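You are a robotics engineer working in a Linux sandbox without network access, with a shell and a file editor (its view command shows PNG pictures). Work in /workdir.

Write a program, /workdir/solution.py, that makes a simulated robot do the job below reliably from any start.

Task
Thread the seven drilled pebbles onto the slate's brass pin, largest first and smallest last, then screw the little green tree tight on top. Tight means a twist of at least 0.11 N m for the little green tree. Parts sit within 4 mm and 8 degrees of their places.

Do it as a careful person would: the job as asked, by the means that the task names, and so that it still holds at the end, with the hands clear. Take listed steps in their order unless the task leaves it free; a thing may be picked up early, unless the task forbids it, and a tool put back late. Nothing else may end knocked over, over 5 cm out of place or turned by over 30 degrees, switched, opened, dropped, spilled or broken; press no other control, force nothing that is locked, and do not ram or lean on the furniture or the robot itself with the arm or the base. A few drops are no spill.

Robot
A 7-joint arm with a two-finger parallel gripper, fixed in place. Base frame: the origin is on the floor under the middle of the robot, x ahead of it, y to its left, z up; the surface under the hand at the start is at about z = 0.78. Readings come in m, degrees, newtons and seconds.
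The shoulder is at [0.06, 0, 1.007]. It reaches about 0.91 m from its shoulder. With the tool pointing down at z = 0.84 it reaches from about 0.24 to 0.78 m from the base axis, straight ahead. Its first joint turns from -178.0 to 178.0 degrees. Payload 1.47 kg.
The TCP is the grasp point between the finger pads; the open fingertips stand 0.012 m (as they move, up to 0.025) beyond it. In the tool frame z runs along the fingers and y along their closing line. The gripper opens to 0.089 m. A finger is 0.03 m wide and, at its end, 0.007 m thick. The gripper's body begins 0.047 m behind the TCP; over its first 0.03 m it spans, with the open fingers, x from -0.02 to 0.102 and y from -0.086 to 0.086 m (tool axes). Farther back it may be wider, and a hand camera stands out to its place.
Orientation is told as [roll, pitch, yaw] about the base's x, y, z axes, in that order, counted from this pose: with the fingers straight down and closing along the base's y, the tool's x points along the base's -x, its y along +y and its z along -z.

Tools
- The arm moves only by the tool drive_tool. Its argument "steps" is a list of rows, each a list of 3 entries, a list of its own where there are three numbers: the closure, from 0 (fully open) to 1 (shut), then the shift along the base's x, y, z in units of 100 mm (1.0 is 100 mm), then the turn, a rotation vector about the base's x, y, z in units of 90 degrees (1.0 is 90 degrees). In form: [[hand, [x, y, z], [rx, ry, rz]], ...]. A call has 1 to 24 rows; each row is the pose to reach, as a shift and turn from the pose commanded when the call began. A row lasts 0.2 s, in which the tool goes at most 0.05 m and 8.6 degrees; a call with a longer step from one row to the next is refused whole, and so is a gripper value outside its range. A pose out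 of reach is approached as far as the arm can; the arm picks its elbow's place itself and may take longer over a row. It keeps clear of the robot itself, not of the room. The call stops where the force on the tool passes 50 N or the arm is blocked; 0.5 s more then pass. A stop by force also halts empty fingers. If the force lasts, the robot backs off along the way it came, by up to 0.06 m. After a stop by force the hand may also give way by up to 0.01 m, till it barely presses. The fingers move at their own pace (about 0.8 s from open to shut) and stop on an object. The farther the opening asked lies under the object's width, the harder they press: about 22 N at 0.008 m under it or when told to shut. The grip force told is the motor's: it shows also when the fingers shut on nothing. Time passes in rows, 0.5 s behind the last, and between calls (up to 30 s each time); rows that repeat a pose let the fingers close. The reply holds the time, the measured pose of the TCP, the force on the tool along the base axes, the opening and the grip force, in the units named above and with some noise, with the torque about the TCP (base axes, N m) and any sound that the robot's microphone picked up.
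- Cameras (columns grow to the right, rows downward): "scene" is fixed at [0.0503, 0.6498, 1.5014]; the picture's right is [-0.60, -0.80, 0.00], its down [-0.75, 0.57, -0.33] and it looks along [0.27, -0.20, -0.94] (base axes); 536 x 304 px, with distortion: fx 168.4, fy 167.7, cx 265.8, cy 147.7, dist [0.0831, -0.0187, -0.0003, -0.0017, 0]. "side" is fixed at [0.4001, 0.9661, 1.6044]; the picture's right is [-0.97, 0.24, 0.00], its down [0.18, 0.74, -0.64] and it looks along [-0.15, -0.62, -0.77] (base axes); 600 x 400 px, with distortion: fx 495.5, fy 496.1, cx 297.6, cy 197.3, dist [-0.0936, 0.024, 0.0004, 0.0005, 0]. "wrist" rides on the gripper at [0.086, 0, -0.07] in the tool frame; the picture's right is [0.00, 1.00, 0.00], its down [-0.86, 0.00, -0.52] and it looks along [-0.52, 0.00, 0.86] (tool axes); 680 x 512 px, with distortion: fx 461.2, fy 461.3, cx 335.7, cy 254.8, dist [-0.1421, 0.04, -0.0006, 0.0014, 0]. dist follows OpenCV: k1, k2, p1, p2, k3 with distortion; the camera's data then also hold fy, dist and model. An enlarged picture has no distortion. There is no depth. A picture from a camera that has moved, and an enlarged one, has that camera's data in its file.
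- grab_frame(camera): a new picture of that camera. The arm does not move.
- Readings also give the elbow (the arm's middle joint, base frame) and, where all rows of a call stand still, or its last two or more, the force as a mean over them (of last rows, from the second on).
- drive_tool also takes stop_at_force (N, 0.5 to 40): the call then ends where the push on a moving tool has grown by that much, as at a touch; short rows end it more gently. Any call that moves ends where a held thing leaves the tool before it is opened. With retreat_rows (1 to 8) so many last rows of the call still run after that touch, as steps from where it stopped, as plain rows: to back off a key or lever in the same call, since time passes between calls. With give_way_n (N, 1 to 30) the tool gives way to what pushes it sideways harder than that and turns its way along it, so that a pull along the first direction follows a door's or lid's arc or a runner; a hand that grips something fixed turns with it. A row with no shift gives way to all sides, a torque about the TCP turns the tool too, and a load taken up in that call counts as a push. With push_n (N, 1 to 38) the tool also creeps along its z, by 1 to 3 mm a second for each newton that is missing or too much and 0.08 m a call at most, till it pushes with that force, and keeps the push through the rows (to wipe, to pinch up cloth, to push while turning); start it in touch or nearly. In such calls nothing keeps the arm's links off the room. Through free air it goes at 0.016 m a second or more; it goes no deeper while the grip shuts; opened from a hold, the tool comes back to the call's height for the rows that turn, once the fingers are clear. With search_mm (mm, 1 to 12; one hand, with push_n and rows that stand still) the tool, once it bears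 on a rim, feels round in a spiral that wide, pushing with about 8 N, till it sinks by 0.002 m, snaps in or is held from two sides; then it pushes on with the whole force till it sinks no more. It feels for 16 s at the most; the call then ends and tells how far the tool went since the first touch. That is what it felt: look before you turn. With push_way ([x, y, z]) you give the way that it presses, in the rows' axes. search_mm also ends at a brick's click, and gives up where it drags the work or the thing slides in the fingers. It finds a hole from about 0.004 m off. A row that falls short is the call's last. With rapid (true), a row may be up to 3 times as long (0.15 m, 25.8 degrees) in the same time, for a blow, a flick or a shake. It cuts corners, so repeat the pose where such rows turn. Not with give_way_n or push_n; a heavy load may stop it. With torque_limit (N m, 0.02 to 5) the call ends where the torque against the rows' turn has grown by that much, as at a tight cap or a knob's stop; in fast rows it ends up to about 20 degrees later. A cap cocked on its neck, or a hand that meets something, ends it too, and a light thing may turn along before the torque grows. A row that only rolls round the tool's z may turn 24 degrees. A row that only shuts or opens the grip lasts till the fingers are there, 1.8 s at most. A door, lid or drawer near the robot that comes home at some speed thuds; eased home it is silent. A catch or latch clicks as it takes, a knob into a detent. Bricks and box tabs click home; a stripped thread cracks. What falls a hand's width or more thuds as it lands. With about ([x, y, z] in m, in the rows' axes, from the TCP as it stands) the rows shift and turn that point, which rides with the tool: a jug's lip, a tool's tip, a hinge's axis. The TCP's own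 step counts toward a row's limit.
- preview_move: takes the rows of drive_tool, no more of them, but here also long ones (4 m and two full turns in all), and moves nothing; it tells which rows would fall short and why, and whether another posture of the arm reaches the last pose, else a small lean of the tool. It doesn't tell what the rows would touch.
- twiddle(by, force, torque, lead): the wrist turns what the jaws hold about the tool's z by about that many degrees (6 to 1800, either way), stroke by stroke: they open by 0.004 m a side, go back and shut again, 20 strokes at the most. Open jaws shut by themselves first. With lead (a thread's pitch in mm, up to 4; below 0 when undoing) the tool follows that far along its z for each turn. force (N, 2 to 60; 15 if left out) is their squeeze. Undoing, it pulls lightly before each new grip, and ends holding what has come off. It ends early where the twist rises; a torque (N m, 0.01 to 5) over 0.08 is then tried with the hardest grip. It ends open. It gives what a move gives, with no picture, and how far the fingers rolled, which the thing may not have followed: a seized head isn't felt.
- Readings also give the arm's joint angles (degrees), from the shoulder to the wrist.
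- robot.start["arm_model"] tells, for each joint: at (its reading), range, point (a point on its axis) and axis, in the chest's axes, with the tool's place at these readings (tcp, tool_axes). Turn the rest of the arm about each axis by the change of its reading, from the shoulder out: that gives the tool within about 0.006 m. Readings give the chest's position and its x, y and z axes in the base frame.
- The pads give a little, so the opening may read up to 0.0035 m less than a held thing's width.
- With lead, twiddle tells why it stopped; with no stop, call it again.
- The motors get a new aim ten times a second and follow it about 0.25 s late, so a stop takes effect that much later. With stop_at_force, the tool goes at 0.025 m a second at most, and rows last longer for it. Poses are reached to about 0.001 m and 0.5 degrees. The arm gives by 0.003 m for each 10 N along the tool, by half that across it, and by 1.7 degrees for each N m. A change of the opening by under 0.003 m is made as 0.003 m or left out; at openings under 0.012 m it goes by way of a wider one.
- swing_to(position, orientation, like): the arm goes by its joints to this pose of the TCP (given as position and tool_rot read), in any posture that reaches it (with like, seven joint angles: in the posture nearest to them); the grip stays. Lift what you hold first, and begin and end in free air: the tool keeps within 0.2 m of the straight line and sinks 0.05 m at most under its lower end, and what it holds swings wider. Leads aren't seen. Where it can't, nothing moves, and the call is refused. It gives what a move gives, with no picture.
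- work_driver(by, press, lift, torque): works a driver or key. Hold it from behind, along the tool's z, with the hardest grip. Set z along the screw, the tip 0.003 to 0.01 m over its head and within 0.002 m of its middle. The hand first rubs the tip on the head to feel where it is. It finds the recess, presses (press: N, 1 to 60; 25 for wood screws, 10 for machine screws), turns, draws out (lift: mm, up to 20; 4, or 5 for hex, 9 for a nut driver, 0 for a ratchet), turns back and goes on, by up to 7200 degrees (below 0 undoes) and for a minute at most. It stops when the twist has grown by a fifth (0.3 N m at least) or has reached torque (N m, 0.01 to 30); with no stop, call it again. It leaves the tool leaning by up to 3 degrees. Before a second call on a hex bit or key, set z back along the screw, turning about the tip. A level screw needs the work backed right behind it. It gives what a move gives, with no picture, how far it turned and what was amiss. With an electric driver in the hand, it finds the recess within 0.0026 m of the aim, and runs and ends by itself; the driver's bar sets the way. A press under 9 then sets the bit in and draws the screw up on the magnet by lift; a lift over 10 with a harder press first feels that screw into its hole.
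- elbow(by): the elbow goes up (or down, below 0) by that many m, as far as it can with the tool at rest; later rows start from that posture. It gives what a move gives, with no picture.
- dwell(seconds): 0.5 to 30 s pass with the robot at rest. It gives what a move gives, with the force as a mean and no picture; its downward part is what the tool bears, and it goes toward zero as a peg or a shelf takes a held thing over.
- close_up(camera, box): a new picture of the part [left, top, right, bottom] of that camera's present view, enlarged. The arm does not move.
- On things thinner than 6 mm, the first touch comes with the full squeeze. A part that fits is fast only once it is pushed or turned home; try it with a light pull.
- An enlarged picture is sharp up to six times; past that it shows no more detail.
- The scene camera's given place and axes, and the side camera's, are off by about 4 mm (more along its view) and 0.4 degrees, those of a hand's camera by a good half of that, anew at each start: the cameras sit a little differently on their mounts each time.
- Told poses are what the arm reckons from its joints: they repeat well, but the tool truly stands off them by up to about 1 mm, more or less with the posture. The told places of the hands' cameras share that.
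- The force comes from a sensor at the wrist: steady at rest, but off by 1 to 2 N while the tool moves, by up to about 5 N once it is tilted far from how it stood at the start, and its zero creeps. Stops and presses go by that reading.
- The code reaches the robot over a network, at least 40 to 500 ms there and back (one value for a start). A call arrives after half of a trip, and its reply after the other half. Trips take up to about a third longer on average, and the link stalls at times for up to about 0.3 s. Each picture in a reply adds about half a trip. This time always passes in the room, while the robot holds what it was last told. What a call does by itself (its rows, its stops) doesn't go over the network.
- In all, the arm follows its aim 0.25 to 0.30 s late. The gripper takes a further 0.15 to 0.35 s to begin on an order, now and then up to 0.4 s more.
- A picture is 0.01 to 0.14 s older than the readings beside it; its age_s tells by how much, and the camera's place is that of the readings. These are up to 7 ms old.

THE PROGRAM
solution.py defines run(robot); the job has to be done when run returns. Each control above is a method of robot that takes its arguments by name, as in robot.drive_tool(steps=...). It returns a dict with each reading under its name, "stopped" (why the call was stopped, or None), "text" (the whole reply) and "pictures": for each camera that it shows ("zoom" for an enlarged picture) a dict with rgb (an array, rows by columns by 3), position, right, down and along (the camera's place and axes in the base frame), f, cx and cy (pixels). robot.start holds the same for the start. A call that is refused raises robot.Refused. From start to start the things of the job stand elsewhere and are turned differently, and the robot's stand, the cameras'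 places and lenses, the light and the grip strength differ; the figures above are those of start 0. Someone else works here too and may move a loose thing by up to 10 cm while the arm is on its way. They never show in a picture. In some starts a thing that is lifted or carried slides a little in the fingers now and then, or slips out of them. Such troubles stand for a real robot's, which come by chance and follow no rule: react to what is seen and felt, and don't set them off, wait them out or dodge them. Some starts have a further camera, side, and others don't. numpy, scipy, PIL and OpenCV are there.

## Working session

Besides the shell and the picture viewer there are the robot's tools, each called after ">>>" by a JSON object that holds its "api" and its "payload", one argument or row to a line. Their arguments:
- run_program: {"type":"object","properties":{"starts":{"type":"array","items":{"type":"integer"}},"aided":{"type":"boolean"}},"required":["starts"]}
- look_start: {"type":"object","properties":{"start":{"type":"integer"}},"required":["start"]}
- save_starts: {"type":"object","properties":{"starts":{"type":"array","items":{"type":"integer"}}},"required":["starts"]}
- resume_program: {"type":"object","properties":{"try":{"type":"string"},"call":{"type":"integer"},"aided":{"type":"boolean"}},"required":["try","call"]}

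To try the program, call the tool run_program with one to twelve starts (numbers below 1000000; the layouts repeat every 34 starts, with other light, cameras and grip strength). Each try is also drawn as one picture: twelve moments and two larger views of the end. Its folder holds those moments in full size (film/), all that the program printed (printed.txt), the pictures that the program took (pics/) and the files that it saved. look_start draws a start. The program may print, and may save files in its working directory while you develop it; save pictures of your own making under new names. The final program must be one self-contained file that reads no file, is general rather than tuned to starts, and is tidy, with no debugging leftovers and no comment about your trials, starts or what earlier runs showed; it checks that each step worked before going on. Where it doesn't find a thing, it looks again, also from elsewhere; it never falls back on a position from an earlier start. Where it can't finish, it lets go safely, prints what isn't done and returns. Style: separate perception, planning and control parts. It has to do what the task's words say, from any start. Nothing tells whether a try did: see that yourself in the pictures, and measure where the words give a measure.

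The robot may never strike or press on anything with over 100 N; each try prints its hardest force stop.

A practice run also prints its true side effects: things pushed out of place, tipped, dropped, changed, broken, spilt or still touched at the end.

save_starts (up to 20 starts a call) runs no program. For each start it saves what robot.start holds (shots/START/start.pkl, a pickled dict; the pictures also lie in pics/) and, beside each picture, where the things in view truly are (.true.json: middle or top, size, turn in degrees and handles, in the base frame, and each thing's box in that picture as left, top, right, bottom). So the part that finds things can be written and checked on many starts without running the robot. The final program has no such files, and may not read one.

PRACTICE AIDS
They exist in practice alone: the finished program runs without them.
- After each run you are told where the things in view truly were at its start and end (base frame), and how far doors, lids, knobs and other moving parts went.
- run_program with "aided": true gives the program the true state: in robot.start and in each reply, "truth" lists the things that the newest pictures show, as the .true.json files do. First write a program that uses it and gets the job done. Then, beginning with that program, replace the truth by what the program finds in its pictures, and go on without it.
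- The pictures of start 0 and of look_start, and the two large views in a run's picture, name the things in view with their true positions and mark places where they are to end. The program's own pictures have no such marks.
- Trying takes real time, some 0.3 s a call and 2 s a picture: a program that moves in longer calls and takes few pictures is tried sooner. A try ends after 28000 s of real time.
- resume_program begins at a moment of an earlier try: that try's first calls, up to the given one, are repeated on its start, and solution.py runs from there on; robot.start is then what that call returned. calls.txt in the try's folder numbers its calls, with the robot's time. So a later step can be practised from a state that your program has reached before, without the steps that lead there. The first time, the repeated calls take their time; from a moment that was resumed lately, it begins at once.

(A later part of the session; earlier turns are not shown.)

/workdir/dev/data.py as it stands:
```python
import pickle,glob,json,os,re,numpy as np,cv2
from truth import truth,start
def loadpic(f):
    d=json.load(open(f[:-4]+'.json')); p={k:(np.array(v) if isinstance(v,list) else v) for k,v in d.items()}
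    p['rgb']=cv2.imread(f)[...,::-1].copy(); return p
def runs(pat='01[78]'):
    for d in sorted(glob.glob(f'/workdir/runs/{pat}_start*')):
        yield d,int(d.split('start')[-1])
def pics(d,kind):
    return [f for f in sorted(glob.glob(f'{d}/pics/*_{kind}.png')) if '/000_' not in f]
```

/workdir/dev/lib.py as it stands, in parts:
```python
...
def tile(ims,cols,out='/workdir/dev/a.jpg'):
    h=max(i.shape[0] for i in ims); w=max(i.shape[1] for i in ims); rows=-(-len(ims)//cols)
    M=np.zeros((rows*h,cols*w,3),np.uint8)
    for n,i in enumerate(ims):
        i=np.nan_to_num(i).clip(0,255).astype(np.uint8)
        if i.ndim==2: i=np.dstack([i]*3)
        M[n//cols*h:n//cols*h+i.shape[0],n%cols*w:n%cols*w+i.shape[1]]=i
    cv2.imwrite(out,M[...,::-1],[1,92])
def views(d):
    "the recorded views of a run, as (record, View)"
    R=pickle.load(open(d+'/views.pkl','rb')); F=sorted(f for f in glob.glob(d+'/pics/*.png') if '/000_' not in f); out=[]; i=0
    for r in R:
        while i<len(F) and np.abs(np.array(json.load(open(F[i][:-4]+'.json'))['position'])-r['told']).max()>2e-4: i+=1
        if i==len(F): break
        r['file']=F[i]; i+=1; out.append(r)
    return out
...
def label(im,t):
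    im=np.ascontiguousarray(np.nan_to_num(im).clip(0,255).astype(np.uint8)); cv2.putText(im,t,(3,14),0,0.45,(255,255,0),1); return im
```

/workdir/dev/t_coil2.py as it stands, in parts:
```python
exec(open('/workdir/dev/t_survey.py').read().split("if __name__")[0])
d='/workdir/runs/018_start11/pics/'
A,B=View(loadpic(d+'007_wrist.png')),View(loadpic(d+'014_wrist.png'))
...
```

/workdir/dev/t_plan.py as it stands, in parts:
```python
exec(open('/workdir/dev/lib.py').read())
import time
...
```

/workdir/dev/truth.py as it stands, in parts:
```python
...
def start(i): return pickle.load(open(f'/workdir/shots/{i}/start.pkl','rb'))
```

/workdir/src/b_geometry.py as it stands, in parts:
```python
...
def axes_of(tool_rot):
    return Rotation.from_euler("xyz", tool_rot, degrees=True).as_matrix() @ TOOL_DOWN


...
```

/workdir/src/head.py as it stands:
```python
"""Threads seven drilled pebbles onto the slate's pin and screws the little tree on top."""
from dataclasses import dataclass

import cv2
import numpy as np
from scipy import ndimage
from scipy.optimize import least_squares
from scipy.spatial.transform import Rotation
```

>>> {"api": "run_program", "payload": {
  "starts": [0,11],
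  "aided": true
}}

```text
start 0: the program ran to its end; ended at 231 s after 146 calls; force stops 0; side effects: none; picture: runs/020_start0/film.png
truly, at the start (base frame, m): slate cairn base middle [0.343, 0.536, 0.857], turned -32.0 degrees; grey drilled pebble middle [0.439, 0.32, 0.789], turned 143.0 degrees; red drilled pebble middle [0.204, 0.445, 0.789], turned -32.0 degrees; white drilled pebble middle [0.05, 0.635, 0.789], turned 159.0 degrees; green drilled pebble middle [0.482, 0.444, 0.788], turned -79.0 degrees; black drilled pebble middle [0.562, 0.309, 0.788], turned 27.0 degrees; yellow drilled pebble middle [0.176, 0.53, 0.788], turned 52.0 degrees; blue drilled pebble middle [0.176, 0.623, 0.788], turned -94.0 degrees; little green tree middle [0.335, 0.29, 0.799], turned 116.0 degrees; tree pendant in its resin mould middle [0.672, 0.396, 0.786], turned -45.0 degrees; pliers middle [0.663, 0.498, 0.788], turned 45.0 degrees
truly, at the end (base frame, m): slate cairn base middle [0.343, 0.536, 0.857], turned -32.0 degrees; grey drilled pebble middle [0.342, 0.536, 0.813], turned 126.0 degrees; red drilled pebble middle [0.342, 0.536, 0.831], turned -51.0 degrees; white drilled pebble middle [0.049, 0.627, 0.789], turned 165.0 degrees; green drilled pebble middle [0.482, 0.444, 0.788], turned -79.0 degrees; black drilled pebble middle [0.562, 0.309, 0.788], turned 27.0 degrees; yellow drilled pebble middle [0.176, 0.53, 0.788], turned 52.0 degrees; blue drilled pebble middle [0.176, 0.623, 0.788], turned -94.0 degrees; little green tree middle [0.335, 0.29, 0.799], turned 116.0 degrees; dusting brush middle [0.159, 0.909, 0.788], turned -45.0 degrees; coiler crank middle [0.419, 0.649, 0.899], turned to 0.0 degrees (shut 0.0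, open 360.0); turquoise sapling set in fresh resin middle [0.296, 0.888, 0.83], turned -45.0 degrees; coiler reel middle [0.408, 0.762, 0.82], turned to 0.0 degrees (shut 0.0, open 360.0)
truly, parts that move: bead scale tare button slides from 0 (shut) to 2 (open) mm: -0 at the start, -0 to -0 on the way, -0 at the end; coiler crank turns from 0 (shut) to 360 (open) degrees: 0 at the start, 0 to 0 on the way, 0 at the end; coiler reel turns from 0 (shut) to 360 (open) degrees: 0 at the start, 0 to 0 on the way, 0 at the end; turntable switch slides from 0 (shut) to 16 (open) mm: 0 at the start, 0 to 0 on the way, 0 at the end
Not done: ['white', 'green', 'black', 'yellow', 'blue', 'tree'] (it isn't where it was)

start 11: the program ran to its end; ended at 666 s after 390 calls; force stops 0; side effects: none; picture: runs/020_start11/film.png
truly, at the start (base frame, m): slate cairn base middle [0.381, 0.365, 0.857], turned 128.0 degrees; grey drilled pebble middle [0.476, 0.497, 0.789], turned -159.0 degrees; red drilled pebble middle [0.106, 0.61, 0.789], turned 77.0 degrees; white drilled pebble middle [0.197, 0.5, 0.789], turned -65.0 degrees; green drilled pebble middle [0.598, 0.151, 0.788], turned -67.0 degrees; black drilled pebble middle [0.596, 0.312, 0.788], turned 81.0 degrees; yellow drilled pebble middle [0.258, 0.566, 0.788], turned 150.0 degrees; blue drilled pebble middle [0.364, 0.506, 0.788], turned 75.0 degrees; little green tree middle [0.44, 0.181, 0.799], turned 156.0 degrees; coiler crank middle [0.49, 0.578, 0.899], turned to 0.0 degrees (shut 0.0, open 360.0)
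truly, at the end (base frame, m): slate cairn base middle [0.382, 0.365, 0.857], turned 128.0 degrees; grey drilled pebble middle [0.383, 0.366, 0.813], turned 163.0 degrees; red drilled pebble middle [0.383, 0.366, 0.831], turned -22.0 degrees; white drilled pebble middle [0.384, 0.364, 0.849], turned -18.0 degrees; green drilled pebble middle [0.383, 0.366, 0.867], turned -14.0 degrees; black drilled pebble middle [0.383, 0.365, 0.884], turned 116.0 degrees; yellow drilled pebble middle [0.383, 0.365, 0.9], turned 111.0 degrees; blue drilled pebble middle [0.384, 0.365, 0.916], turned 70.0 degrees; little green tree middle [0.589, 0.202, 0.799], turned 102.0 degrees; coiler crank middle [0.49, 0.578, 0.899], turned to 0.0 degrees (shut 0.0, open 360.0); bead dish middle [0.636, 0.566, 0.806], turned -45.0 degrees; coiler reel middle [0.479, 0.691, 0.82], turned to 0.0 degrees (shut 0.0, open 360.0); pliers middle [0.734, 0.427, 0.788], turned 45.0 degrees; tree pendant in its resin mould middle [0.742, 0.326, 0.786], turned -45.0 degrees
truly, parts that move: coiler crank turns from 0 (shut) to 360 (open) degrees: 0 at the start, 0 to 0 on the way, 0 at the end; coiler reel turns from 0 (shut) to 360 (open) degrees: 0 at the start, 0 to 0 on the way, 0 at the end; turntable switch slides from 0 (shut) to 16 (open) mm: 0 at the start, 0 to 0 on the way, 0 at the end; turntable plate turns from 0 (shut) to 360 (open) degrees: 0 at the start, 0 to 0 on the way, 0 at the end; curing cabinet door turns from 0 (shut) to 100 (open) degrees: 0 at the start, 0 to 0 on the way, 0 at the end; bead scale tare button slides from 0 (shut) to 2 (open) mm: -0 at the start, -0 to -0 on the way, -0 at the end
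Not done: [] (the jaws didn't close on the crown)
```

```bash
cd /workdir; grep -v -E '^(swing|drive)' runs/020_start0/log.txt | cut -c1-200 | head -150
```

```text
== survey
view 0 overviews 3.7 drift [-0.1 -0.8  0.1] ['stopped', 'text', 'taken', 'truth', 'pictures']
   seen grey [0.4362 0.3186 0.798 ] yaw 144 score 0.65 err [-2.8 -1.4] yaw 1 tilt 0 z 0.789
   seen green [0.4792 0.4426 0.796 ] yaw 96 score 0.59 err [-2.8 -1.4] yaw -5 tilt 0 z 0.788
   seen black [0.5582 0.3066 0.796 ] yaw 30 score 0.58 err [-3.8 -2.4] yaw 3 tilt 0 z 0.788
   seen tree [0.3311 0.2933 0.7982] yaw -62 score 0.97 err [-3.9  3.3] yaw 2 tilt 80 z 0.799
view 1 overviews 6.2 drift [-0.4 -0.7 -0.4] 
   seen blue [0.8379 0.5363 0.795 ] yaw 141 score 0.16 err [661.9 -86.7] yaw 55 tilt 0 z 0.788
view 2 overviews 8.3 drift [ 0.6 -1.1 -0.1] 
view 3 overviews 10.7 drift [ 0.  -0.4  0.1] 
   seen red [0.2021 0.4412 0.797 ] yaw 147 score 0.35 err [-1.9 -3.8] yaw -1 tilt 0 z 0.789
   seen yellow [0.1731 0.5272 0.795 ] yaw 51 score 0.34 err [-2.9 -2.8] yaw -1 tilt 0 z 0.788
   seen blue [0.1731 0.6192 0.795 ] yaw 93 score 0.56 err [-2.9 -3.8] yaw 7 tilt 0 z 0.788
   seen tree [0.3338 0.2883 0.7982] yaw -62 score 0.97 err [-1.2 -1.7] yaw 2 tilt 80 z 0.799
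view 4 overviews 13.0 drift [ 0.6 -0.6 -0. ] 
   seen white [0.0491 0.6311 0.797 ] yaw 159 score 0.68 err [-0.9 -3.9] yaw 0 tilt 0 z 0.789
   seen yellow [0.1751 0.5271 0.795 ] yaw 51 score 0.46 err [-0.9 -2.9] yaw -1 tilt 0 z 0.788
   seen blue [0.1751 0.6191 0.795 ] yaw 81 score 0.59 err [-0.9 -3.9] yaw -5 tilt 0 z 0.788
view 5 overviews 15.3 drift [ 0.1 -0.6 -0.4] 
   seen blue [0.175  0.6186 0.795 ] yaw 93 score 0.60 err [-1.  -4.4] yaw 7 tilt 0 z 0.788
   slate (1.4491915702819824, array([0.3381, 0.5312, 0.9345]))
== calibrate
view 6 calibrate 17.4 drift [-0.3 -0.4 -0.5] 
   pin score 0.83 [0.3406 0.5322 0.9335] slant 0.23
view 7 calibrate 19.8 drift [ 0.3 -0.6  0.1] 
   pin score 0.85 [0.342  0.5327 0.9335] slant 0.00
view 8 calibrate 21.7 drift [ 0.1 -0.5 -0. ] 
   pin score 0.84 [0.3427 0.5314 0.9335] slant 0.24
view 9 calibrate 23.9 drift [ 0.2 -0.5 -0. ] 
   pin score 0.84 [0.3422 0.5312 0.9335] slant 0.23
view 10 calibrate 30.3 drift [-0.  -0.8 -0.2] 
   pin score 0.83 [0.3379 0.5337 0.9335] slant 0.01
view 11 calibrate 32.3 drift [-0.2 -1.   0. ] 
   pin score 0.85 [0.3389 0.5348 0.9335] slant 0.27
   mount [-0.0872 -3.021   2.7966 -0.9103  0.5456  0.9322  0.7319  2.5769 -1.1639] res [ 0.0482  0.1127 -0.0195  0.0976  0.0502 -0.1071 -0.0475 -0.0622  0.0152  0.0043 -0.0464 -0.0444]
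   pin [0.3413 0.5348 0.9333]
== thread grey
   cheapest 0.77
   grasp [0.4402 0.3157 0.8067] aside 104 lean 49 width 0.0564 [  19.   22.    2.   92.   39.   96. -130.]
view 12 look_again 38.0 drift [ 0.  -0.4 -0.2] 
   seen grey [0.4392 0.3196 0.798 ] yaw 144 score 0.69 err [ 0.2 -0.4] yaw 1 tilt 0 z 0.789
   cheapest 0.13
   grasp [0.4432 0.3167 0.8067] aside 104 lean 49 width 0.0564 [  19.   23.    2.   91.   39.   96. -130.]
view 13 look_again 46.2 drift [ 0.1 -0.2 -0.1] 
   seen grey [0.4382 0.3196 0.798 ] yaw 144 score 0.61 err [-0.8 -0.4] yaw 1 tilt 0 z 0.789
   cheapest 0.19
   grasp [0.4422 0.3167 0.8067] aside 104 lean 49 width 0.0564 [  19.   23.    2.   92.   39.   96. -130.]
   cheapest 0.47
view 14 sight_pin 56.6 drift [-0.  -0.1  0.1] 
   pin score 0.84 [0.3413 0.5347 0.9323] slant 0.42
   pin moved [ 0.  -0.1  0. ]
view 15 thread 56.6 drift [-0.2 -0.1 -0. ] 
   hole score 0.82 [-0.6 -0.6  0. ]
view 16 thread 63.1 drift [ 0.2 -0.2  0.2] 
   slide depth -4.5 to land 134.4 [0.08 0.25 0.06]
   slide depth 2.6 to land 127.3 [ 0.03  0.04 -0.14]
   slide depth 11.1 to land 118.8 [ 0.04 -0.04 -0.02]
   slide depth 19.2 to land 110.7 [-0.09 -0.03  0.11]
   slide depth 26.9 to land 103.0 [ 0.   -0.03  0.16]
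   slide depth 61.9 to land 68.0 [-0.05  0.01 -0.01]
   slide depth 97.2 to land 32.7 [-0.34 -0.02  0.05]
   slide depth 130.1 to land -0.3 [-0.09  0.12  1.23]
view 17 thread 86.4 drift [ 0.2 -0.2 -0. ] 
   on the stack Pebble(kind=Kind(name='grey', length=0.085, width=0.0564, height=0.019, tint=(0.05, -0.03)), hole=array([0.3413, 0.5347, 0.8215]), yaw=126.0, score=0.2827970299864698)
view 18 sight_pin 86.4 drift [ 0.3 -0.3 -0. ] 
   pin score 0.86 [0.3415 0.5351 0.9323] slant 0.01
   pin moved [0.2 0.4 0. ]
== thread red
   cheapest 0.40
   grasp [0.2068 0.4381 0.8072] aside 76 lean 49 width 0.0515 [  48.    0.    2.  123.   51.   74. -120.]
view 19 look_again 88.0 drift [ 0.3  0.2 -0.2] 
   seen red [0.2041 0.4432 0.797 ] yaw 147 score 0.42 err [ 0.1 -1.8] yaw -1 tilt 0 z 0.789
   cheapest 0.29
   grasp [0.2088 0.4401 0.8072] aside 76 lean 49 width 0.0515 [  48.    1.    2.  122.   51.   74. -120.]
view 20 look_again 96.3 drift [ 0.1 -0.1  0.1] 
   seen red [0.2031 0.4432 0.797 ] yaw 147 score 0.37 err [-0.9 -1.8] yaw -1 tilt 0 z 0.789
   cheapest 0.37
   grasp [0.2078 0.4401 0.8072] aside 76 lean 49 width 0.0515 [  48.    1.    2.  122.   51.   74. -120.]
   cheapest 0.41
view 21 sight_pin 106.2 drift [-0.1 -0.1 -0.5] 
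   pin score 0.84 [0.3415 0.535  0.9323] slant 0.39
   pin moved [ 0.  -0.1  0. ]
view 22 thread 106.2 drift [-0.1  0.2 -0.9] 
   hole score 0.80 [-0.9 -0.6  0. ]
view 23 thread 109.1 drift [ 0.1 -0.4 -0.2] 
   slide depth -5.0 to land 115.8 [-0.07  0.01  0.1 ]
   slide depth 3.4 to land 107.4 [-0.24  0.02  0.2 ]
   slide depth 11.2 to land 99.6 [-0.06  0.05  0.18]
   slide depth 19.1 to land 91.7 [-0.19  0.03  0.05]
   slide depth 27.1 to land 83.7 [-0.3  -0.14  0.25]
   slide depth 61.7 to land 49.1 [0.01 0.14 0.11]
   slide depth 97.0 to land 13.8 [-0.36 -0.2   0.27]
   slide depth 111.5 to land -0.7 [-0.05 -0.43  1.57]
view 24 thread 131.2 drift [ 0.2  0.  -0.3] 
   on the stack Pebble(kind=Kind(name='red', length=0.076, width=0.0515, height=0.018, tint=(0.76, -0.33)), hole=array([0.3415, 0.535 , 0.8395]), yaw=129.0, score=0.4014146375974599)
view 25 sight_pin 131.2 drift [ 0.2  0.  -0.4] 
   pin score 0.83 [0.3414 0.5349 0.9323] slant 0.01
   pin moved [-0.1 -0.1  0. ]
== thread white
   cheapest 0.36
   grasp [0.0549 0.6289 0.8077] aside 69 lean 49 width 0.0465 [  73.   26.    4.   91.   52.   68. -106.]
view 26 look_again 133.9 drift [ 0.  -0.2 -0.1] 
   seen white [0.0491 0.6341 0.797 ] yaw 159 score 0.80 err [-0.9 -0.9] yaw 0 tilt 0 z 0.789
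   cheapest 0.27
   grasp [0.0549 0.6319 0.8077] aside 69 lean 49 width 0.0465 [  73.   26.    4.   90.   52.   68. -106.]
view 27 look_again 142.9 drift [-0.2 -0.5 -0.5] 
   seen white [0.0491 0.6341 0.797 ] yaw 159 score 0.63 err [-0.9 -0.9] yaw 0 tilt 0 z 0.789
   cheapest 0.33
   grasp [0.0549 0.6319 0.8077] aside 69 lean 49 width 0.0465 [  73.   26.    4.   90.   52.   68. -106.]
!! trouble: it slipped out of the fingers
== thread white
view 28 search 159.9 drift [ 0.2 -0.5 -0.2] 
   seen white [0.0491 0.6261 0.797 ] yaw 168 score 0.90 err [ 0.1 -0.9] yaw 3 tilt 0 z 0.789
   cheapest 0.66
   grasp [0.0551 0.6248 0.8077] aside 78 lean 49 width 0.0465 [  72.   31.    3.   83.   49.   77. -109.]
view 29 look_again 163.3 drift [-0.   0.1  0.4] 
!! trouble: it isn't where it was
== thread white
view 30 search 166.5 drift [ 0.6 -0.6 -0.2] 
   seen white [0.0491 0.6251 0.797 ] yaw 165 score 0.90 err [ 0.1 -1.9] yaw 0 tilt 0 z 0.789
   seen blue [0.1741 0.6211 0.795 ] yaw 84 score 0.64 err [-1.9 -1.9] yaw -2 tilt 0 z 0.788
   cheapest 0.66
   grasp [0.0551 0.6235 0.8077] aside 75 lean 49 width 0.0465 [  72.   28.    3.   86.   50.   74. -108.]
view 31 look_again 169.9 drift [-0.2 -0.1  0.5] 
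!! trouble: it isn't where it was
== thread white
view 32 search 173.8 drift [ 0.2 -0.7 -0.1] 
   seen white [0.0491 0.6261 0.797 ] yaw 165 score 0.85 err [ 0.1 -0.9] yaw 0 tilt 0 z 0.789
   seen blue [0.1741 0.6211 0.795 ] yaw 84 score 0.66 err [-1.9 -1.9] yaw -2 tilt 0 z 0.788
   cheapest 0.66
   grasp [0.0551 0.6245 0.8077] aside 75 lean 49 width 0.0465 [  72.   29.    3.   86.   50.   74. -108.]
view 33 look_again 177.2 drift [-0.   0.3  0.1] 
!! trouble: it isn't where it was
== thread white
view 34 search 181.1 drift [ 0.3 -0.3  0. ] 
   seen white [0.0491 0.6261 0.797 ] yaw 165 score 0.89 err [ 0.1 -0.9] yaw 0 tilt 0 z 0.789
   cheapest 0.66
   grasp [0.0551 0.6245 0.8077] aside 75 lean 49 width 0.0465 [  72.   29.    3.   86.   50.   74. -108.]
view 35 look_again 184.5 drift [ 0.  -0.1 -0. ] 
!! trouble: it isn't where it was
== thread white
view 36 search 187.6 drift [ 0.3 -0.6 -0.1] 
   seen white [0.0491 0.6261 0.797 ] yaw 165 score 0.88 err [ 0.1 -0.9] yaw 0 tilt 0 z 0.789
   cheapest 0.66
   grasp [0.0551 0.6245 0.8077] aside 75 lean 49 width 0.0465 [  72.   29.    3.   86.   50.   74. -108.]
view 37 look_again 191.1 drift [-0.2 -0.2 -0. ] 
!! trouble: it isn't where it was
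== thread white
view 38 search 194.2 drift [ 0.3 -0.7 -0.1] 
   seen white [0.0491 0.6261 0.797 ] yaw 165 score 0.89 err [ 0.1 -0.9] yaw 0 tilt 0 z 0.789
```

```bash
cd /workdir && awk '/== seat_tree/{p=1} p' runs/020_start11/log.txt | sed -E 's/ M \[[^]]*\]//; s/\{.*\}//' | cut -c1-170 | head -75
```

```text
== seat_tree
   cheapest 0.36
   grasp [0.4248 0.1911 0.8064] aside -48 lean -10 width 0.0254 [ 24.  -6.   0. 119.   7.  75.  42.]
swing 436.4 [0.4011, 0.2796, 1.0052] [14.3, 18.5, 160.7] F [-0.1, 0.4, -0.1] op 0.0507 q [64, -2, -13, 114, -23, 77, 80] [ 52.  -2.  -2. 114. -23.  77.  79.]  
swing 438.1 [0.425, 0.1921, 0.9905] [-0.1, -10.2, 159.8] F [0.0, 0.3, 0.3] op 0.0507 q [24, -6, 0, 119, 7, 75, 42] [ 24.  -6.   0. 119.   7.  75.  42.]  
view 59 look_again 438.1 drift [ 0.5 -1.1 -0.2] 
   seen tree [0.4373 0.1822 0.7982] yaw -24 score 0.90 err [-2.7  1.2] yaw -0 tilt 80 z 0.799
   cheapest 0.02
   grasp [0.4246 0.1879 0.8064] aside -52 lean -10 width 0.0254 [ 23.  -7.   0. 120.   8.  74.  45.]
drive 439.8 [0.4245, 0.1887, 0.9901] [0.0, -10.2, 156.0] F [0.1, 0.4, 0.0] op 0.0415 q [23, -7, 0, 120, 8, 74, 45]   
drive 446.1 [0.4244, 0.1883, 0.8715] [0.0, -10.1, 156.0] F [0.1, 0.3, -0.1] op 0.0415 q [23, 1, 1, 131, 9, 55, 42]   
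drive 447.3 [0.4247, 0.1873, 0.8668] [0.0, -10.1, 156.0] F [0.2, 0.1, 0.1] op 0.0415 q [23, 2, 1, 132, 9, 54, 42]   
view 60 look_again 447.3 drift [ 0.4 -0.9 -0.2] 
   seen tree [0.4338 0.184  0.7982] yaw -24 score 0.82 err [-6.2  3. ] yaw 0 tilt 80 z 0.799
   cheapest 0.08
   grasp [0.421  0.1896 0.8064] aside -52 lean -10 width 0.0254 [ 23.  -7.   0. 120.   8.  74.  45.]
drive 449.1 [0.4208, 0.1891, 0.8565] [0.0, -10.1, 156.0] F [0.1, 0.3, -0.1] op 0.0415 q [23, 2, 1, 133, 10, 52, 42]   
drive 452.2 [0.4207, 0.1896, 0.8064] [0.0, -10.1, 156.0] F [0.2, 0.4, 0.3] op 0.0415 q [23, 8, 1, 135, 11, 44, 40]   
drive 453.6 [0.4207, 0.1896, 0.8064] [0.0, -10.1, 156.0] F [0.0, 0.3, 0.2] op 0.0415 q [23, 8, 1, 135, 11, 44, 40]   
drive 455.0 [0.4218, 0.1894, 0.8064] [0.0, -10.1, 156.0] F [0.2, 0.2, 0.1] op 0.0415 q [23, 9, 1, 135, 11, 44, 40]   
drive 456.4 [0.4209, 0.1898, 0.8066] [0.0, -10.1, 156.0] F [0.1, 0.4, 0.1] op 0.0415 q [23, 8, 1, 135, 11, 44, 40]   
drive 458.9 [0.4208, 0.1899, 0.8075] [0.0, -10.0, 156.0] F [0.2, -0.5, 2.9] op 0.0252 q [23, 8, 1, 135, 11, 44, 40]   
drive 461.2 [0.4203, 0.1899, 0.9895] [0.0, -10.1, 156.0] F [0.3, 0.3, -0.8] op 0.0252 q [22, -7, 1, 120, 8, 74, 45]   
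   cheapest 0.80
swing 463.1 [0.4024, 0.2772, 1.0055] [24.2, 26.7, 160.6] F [-0.4, 0.6, -1.0] op 0.0252 q [48, 5, 8, 108, -31, 87, 88] [ 55.   5.   0. 108. -30.  87.  87.]  
swing 464.9 [0.3838, 0.3652, 0.9876] [0.3, 70.0, 163.8] F [0.1, 0.7, -0.8] op 0.0252 q [72, 6, 3, 127, -74, 78, 131] [ 77.   5.  -2. 127. -74.  77. 131.]  
view 61 sight_pin 464.9 drift [ 1.2 -1.2  0.4] 
   pin score 0.88 [0.3841 0.3642 0.9335] slant 0.24
   pin moved [ 0.  -0.3  0. ]
view 62 seat_tree 464.9 drift [ 1.4 -1.3  0.6] 
   nut score 0.72 3.9999999999999925
drive 467.0 [0.3738, 0.3667, 0.9874] [0.4, 70.0, 163.8] F [0.3, 0.4, -0.6] op 0.0252 q [73, 5, 3, 127, -73, 79, 131]   
drive 468.5 [0.3722, 0.3673, 0.9651] [0.4, 70.0, 163.9] F [0.2, 0.4, -0.6] op 0.0252 q [73, 8, 4, 128, -74, 78, 134]   
drive 469.9 [0.3736, 0.368, 0.9652] [0.4, 70.0, 163.8] F [0.4, 0.5, -0.8] op 0.0252 q [73, 8, 4, 128, -74, 78, 134]   
drive 471.2 [0.3722, 0.3673, 0.966] [0.4, 70.0, 163.8] F [0.2, 0.4, -0.8] op 0.0252 q [73, 8, 4, 128, -74, 78, 134]   
drive 472.6 [0.3733, 0.3671, 0.9647] [0.4, 70.0, 163.8] F [0.1, 0.2, -0.8] op 0.0252 q [73, 8, 4, 128, -74, 78, 134]   
drive 474.2 [0.3733, 0.3671, 0.9647] [0.4, 70.0, 163.8] F [0.2, 0.3, -0.7] op 0.0252 q [73, 8, 4, 128, -74, 78, 134]   
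drive 476.3 [0.3735, 0.3672, 0.9571] [0.4, 70.0, 163.8] F [0.3, 0.2, -0.8] op 0.0252 q [73, 9, 4, 128, -74, 78, 135]   
   slide depth -1.8 to land 8.3 [ 0.13 -0.03 -0.01]
drive 478.5 [0.3733, 0.3673, 0.9505] [0.3, 70.0, 163.7] F [0.3, 0.1, 2.5] op 0.0252 q [72, 10, 4, 128, -75, 78, 136]   
   slide depth 4.8 to land 1.7 [-0.03 -0.4   2.8 ]
drive 479.8 [0.3732, 0.3672, 0.9505] [0.4, 70.0, 163.8] F [0.3, 0.3, 1.0] op 0.0252 q [72, 10, 4, 128, -75, 78, 136]  stopped in row 3: the force on the tool changed by a
   slide depth 4.8 to land 1.7 [ 0.18 -0.04  1.77]
drive 481.7 [0.3732, 0.3672, 0.9505] [0.4, 70.0, 163.8] F [0.2, 0.3, 0.1] op 0.0605 q [72, 10, 4, 128, -75, 78, 136]   
drive 483.3 [0.3152, 0.3851, 0.9501] [0.4, 70.0, 163.9] F [0.3, 0.3, -0.1] op 0.0605 q [77, 11, 8, 126, -69, 84, 138]   
== screw_tree
drive 485.1 [0.3155, 0.3849, 0.9501] [0.4, 70.0, 163.8] F [0.6, 0.4, -0.1] op 0.0704 q [77, 11, 8, 126, -69, 84, 138]   
drive 486.9 [0.316, 0.3847, 1.0586] [0.3, 69.9, 163.7] F [0.3, 0.3, -0.2] op 0.0704 q [76, 1, 10, 121, -67, 89, 124]   
swing 489.6 [0.3507, 0.3741, 1.0831] [35.3, 5.0, -141.1] F [0.5, 0.1, -0.5] op 0.0704 q [64, 6, 5, 95, -33, 94, 34] [ 64.   6.   5.  95. -33.  94.  34.]  
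swing 492.1 [0.3839, 0.3636, 1.0579] [0.0, -0.2, -83.8] F [0.1, 0.1, -0.4] op 0.0704 q [49, 2, -1, 100, 0, 78, -48] [ 48.   2.   0. 100.  -0.  78. -48.]  
view 63 screw_tree 492.1 drift [ 1.   0.2 -0.1] 
drive 496.4 [0.3839, 0.3645, 0.9867] [0.0, -0.2, -83.8] F [0.2, 0.4, -0.2] op 0.0704 q [49, 3, 0, 110, 0, 67, -48]   
drive 497.8 [0.3839, 0.3645, 0.9869] [0.1, -0.2, -83.8] F [0.1, 0.3, -0.2] op 0.0704 q [49, 3, 0, 110, 0, 67, -48]   
drive 499.2 [0.3843, 0.3634, 0.9867] [0.1, -0.2, -83.8] F [0.1, 0.3, 0.0] op 0.0704 q [49, 3, 0, 110, 0, 67, -48]   
drive 500.5 [0.3838, 0.3647, 0.988] [0.1, -0.2, -83.8] F [0.2, 0.1, -0.2] op 0.0704 q [49, 3, 0, 110, 0, 67, -48]   
drive 501.9 [0.3847, 0.3642, 0.9868] [0.1, -0.2, -83.8] F [0.1, 0.1, -0.1] op 0.0704 q [49, 3, 0, 110, 0, 67, -48]   
drive 503.5 [0.3847, 0.3642, 0.9869] [0.1, -0.2, -83.8] F [-0.1, 0.1, -0.2] op 0.0704 q [49, 3, 0, 110, 0, 67, -48]   
drive 505.9 [0.3847, 0.3642, 0.9869] [0.1, -0.2, -83.8] F [-0.1, 0.0, -0.2] op 0.0 q [49, 3, 0, 110, 0, 67, -48]   
!! trouble: the jaws didn't close on the crown
== screw_tree
drive 508.1 [0.3847, 0.3642, 0.9869] [0.1, -0.2, -83.8] F [0.2, 0.1, -0.1] op 0.07 q [49, 3, 0, 110, 0, 67, -48]   
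drive 509.7 [0.3848, 0.3634, 1.0578] [0.1, -0.2, -83.8] F [0.2, 0.3, -0.3] op 0.07 q [48, 2, 0, 100, 0, 78, -48]   
swing 510.6 [0.3838, 0.3641, 1.0579] [0.1, -0.2, -83.8] F [0.2, 0.2, -0.3] op 0.07 q [48, 2, 0, 100, 0, 78, -48] [ 48.   2.   0. 100.  -0.  78. -48.]  
view 64 screw_tree 510.6 drift [ 0.9 -0.1 -0.3] 
drive 515.0 [0.3839, 0.364, 0.9866] [0.0, -0.2, -83.8] F [0.2, 0.2, 0.0] op 0.07 q [48, 3, 1, 110, 0, 67, -48]   
drive 516.5 [0.3839, 0.364, 0.9869] [0.1, -0.2, -83.8] F [0.1, 0.3, -0.1] op 0.07 q [48, 3, 1, 110, 0, 67, -48]   
drive 519.0 [0.384, 0.364, 0.9869] [0.1, -0.2, -83.8] F [0.2, 0.2, -0.1] op 0.0 q [48, 3, 1, 110, 0, 67, -48]   
!! trouble: the jaws didn't close on the crown
== screw_tree
drive 521.2 [0.384, 0.364, 0.9869] [0.1, -0.2, -83.8] F [0.1, 0.3, 0.2] op 0.07 q [48, 3, 1, 110, 0, 67, -48]   
drive 522.7 [0.3836, 0.3642, 1.0589] [0.1, -0.2, -83.8] F [0.1, 0.2, 0.0] op 0.0704 q [47, 2, 1, 100, 0, 78, -48]   
swing 523.7 [0.3836, 0.3641, 1.0585] [0.1, -0.2, -83.8] F [0.1, 0.1, 0.0] op 0.0704 q [47, 2, 1, 100, 0, 78, -48] [ 48.   2.   0. 100.  -0.  78. -48.]  
view 65 screw_tree 523.7 drift [1.  0.3 0.1] 
drive 528.0 [0.3838, 0.3643, 0.9869] [0.0, -0.2, -83.8] F [0.2, 0.4, 0.0] op 0.07 q [47, 3, 2, 110, 0, 67, -48]   
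drive 529.6 [0.3838, 0.3643, 0.9871] [0.1, -0.2, -83.8] F [0.2, 0.3, 0.1] op 0.07 q [47, 3, 2, 110, 0, 67, -48]   
```

```bash
cd /workdir && cat > dev/show.py <<'EOF'
exec(open('/workdir/dev/lib.py').read())
# show.py scale cols run:ids ...
sc,cols=float(sys.argv[1]),int(sys.argv[2]); ims=[]
for a in sys.argv[3:]:
    d,ids=a.split(':'); R=views('/workdir/runs/'+d.replace('_','_start'))
    for i in ids.split(','):
        r=R[int(i)]; im=cv2.imread(r['file'])[...,::-1]
        ims.append(label(cv2.resize(im,None,fx=sc,fy=sc,interpolation=cv2.INTER_AREA),'%s %s %s'%(d,i,r['tag'])))
tile(ims,cols)
EOF
python3 dev/show.py 0.55 4 020_0:14,15,16,17,22,23,26,29 020_11:59,60,61,62
python3 - <<'EOF'
exec(open('/workdir/dev/lib.py').read())
for s in (0,11):
    R=views(f'/workdir/runs/020_start{s}'); M=np.array([axes_of(r['rot']).T@(r['told']-r['tcp']) for r in R])*1000
    S=start(s); m=axes_of(S['tool_rot']).T@(S['pictures']['wrist']['position']-S['position'])*1000
    print(m,M.mean(0),M.std(0))
EOF
```

```text
[ 85.924  -0.373 -70.55 ] [ 85.628  -0.247 -70.645] [0.278 0.307 0.227]
[ 85.2  -0.5 -70.7] [ 85.84    0.249 -70.342] [0.427 0.319 0.416]
```

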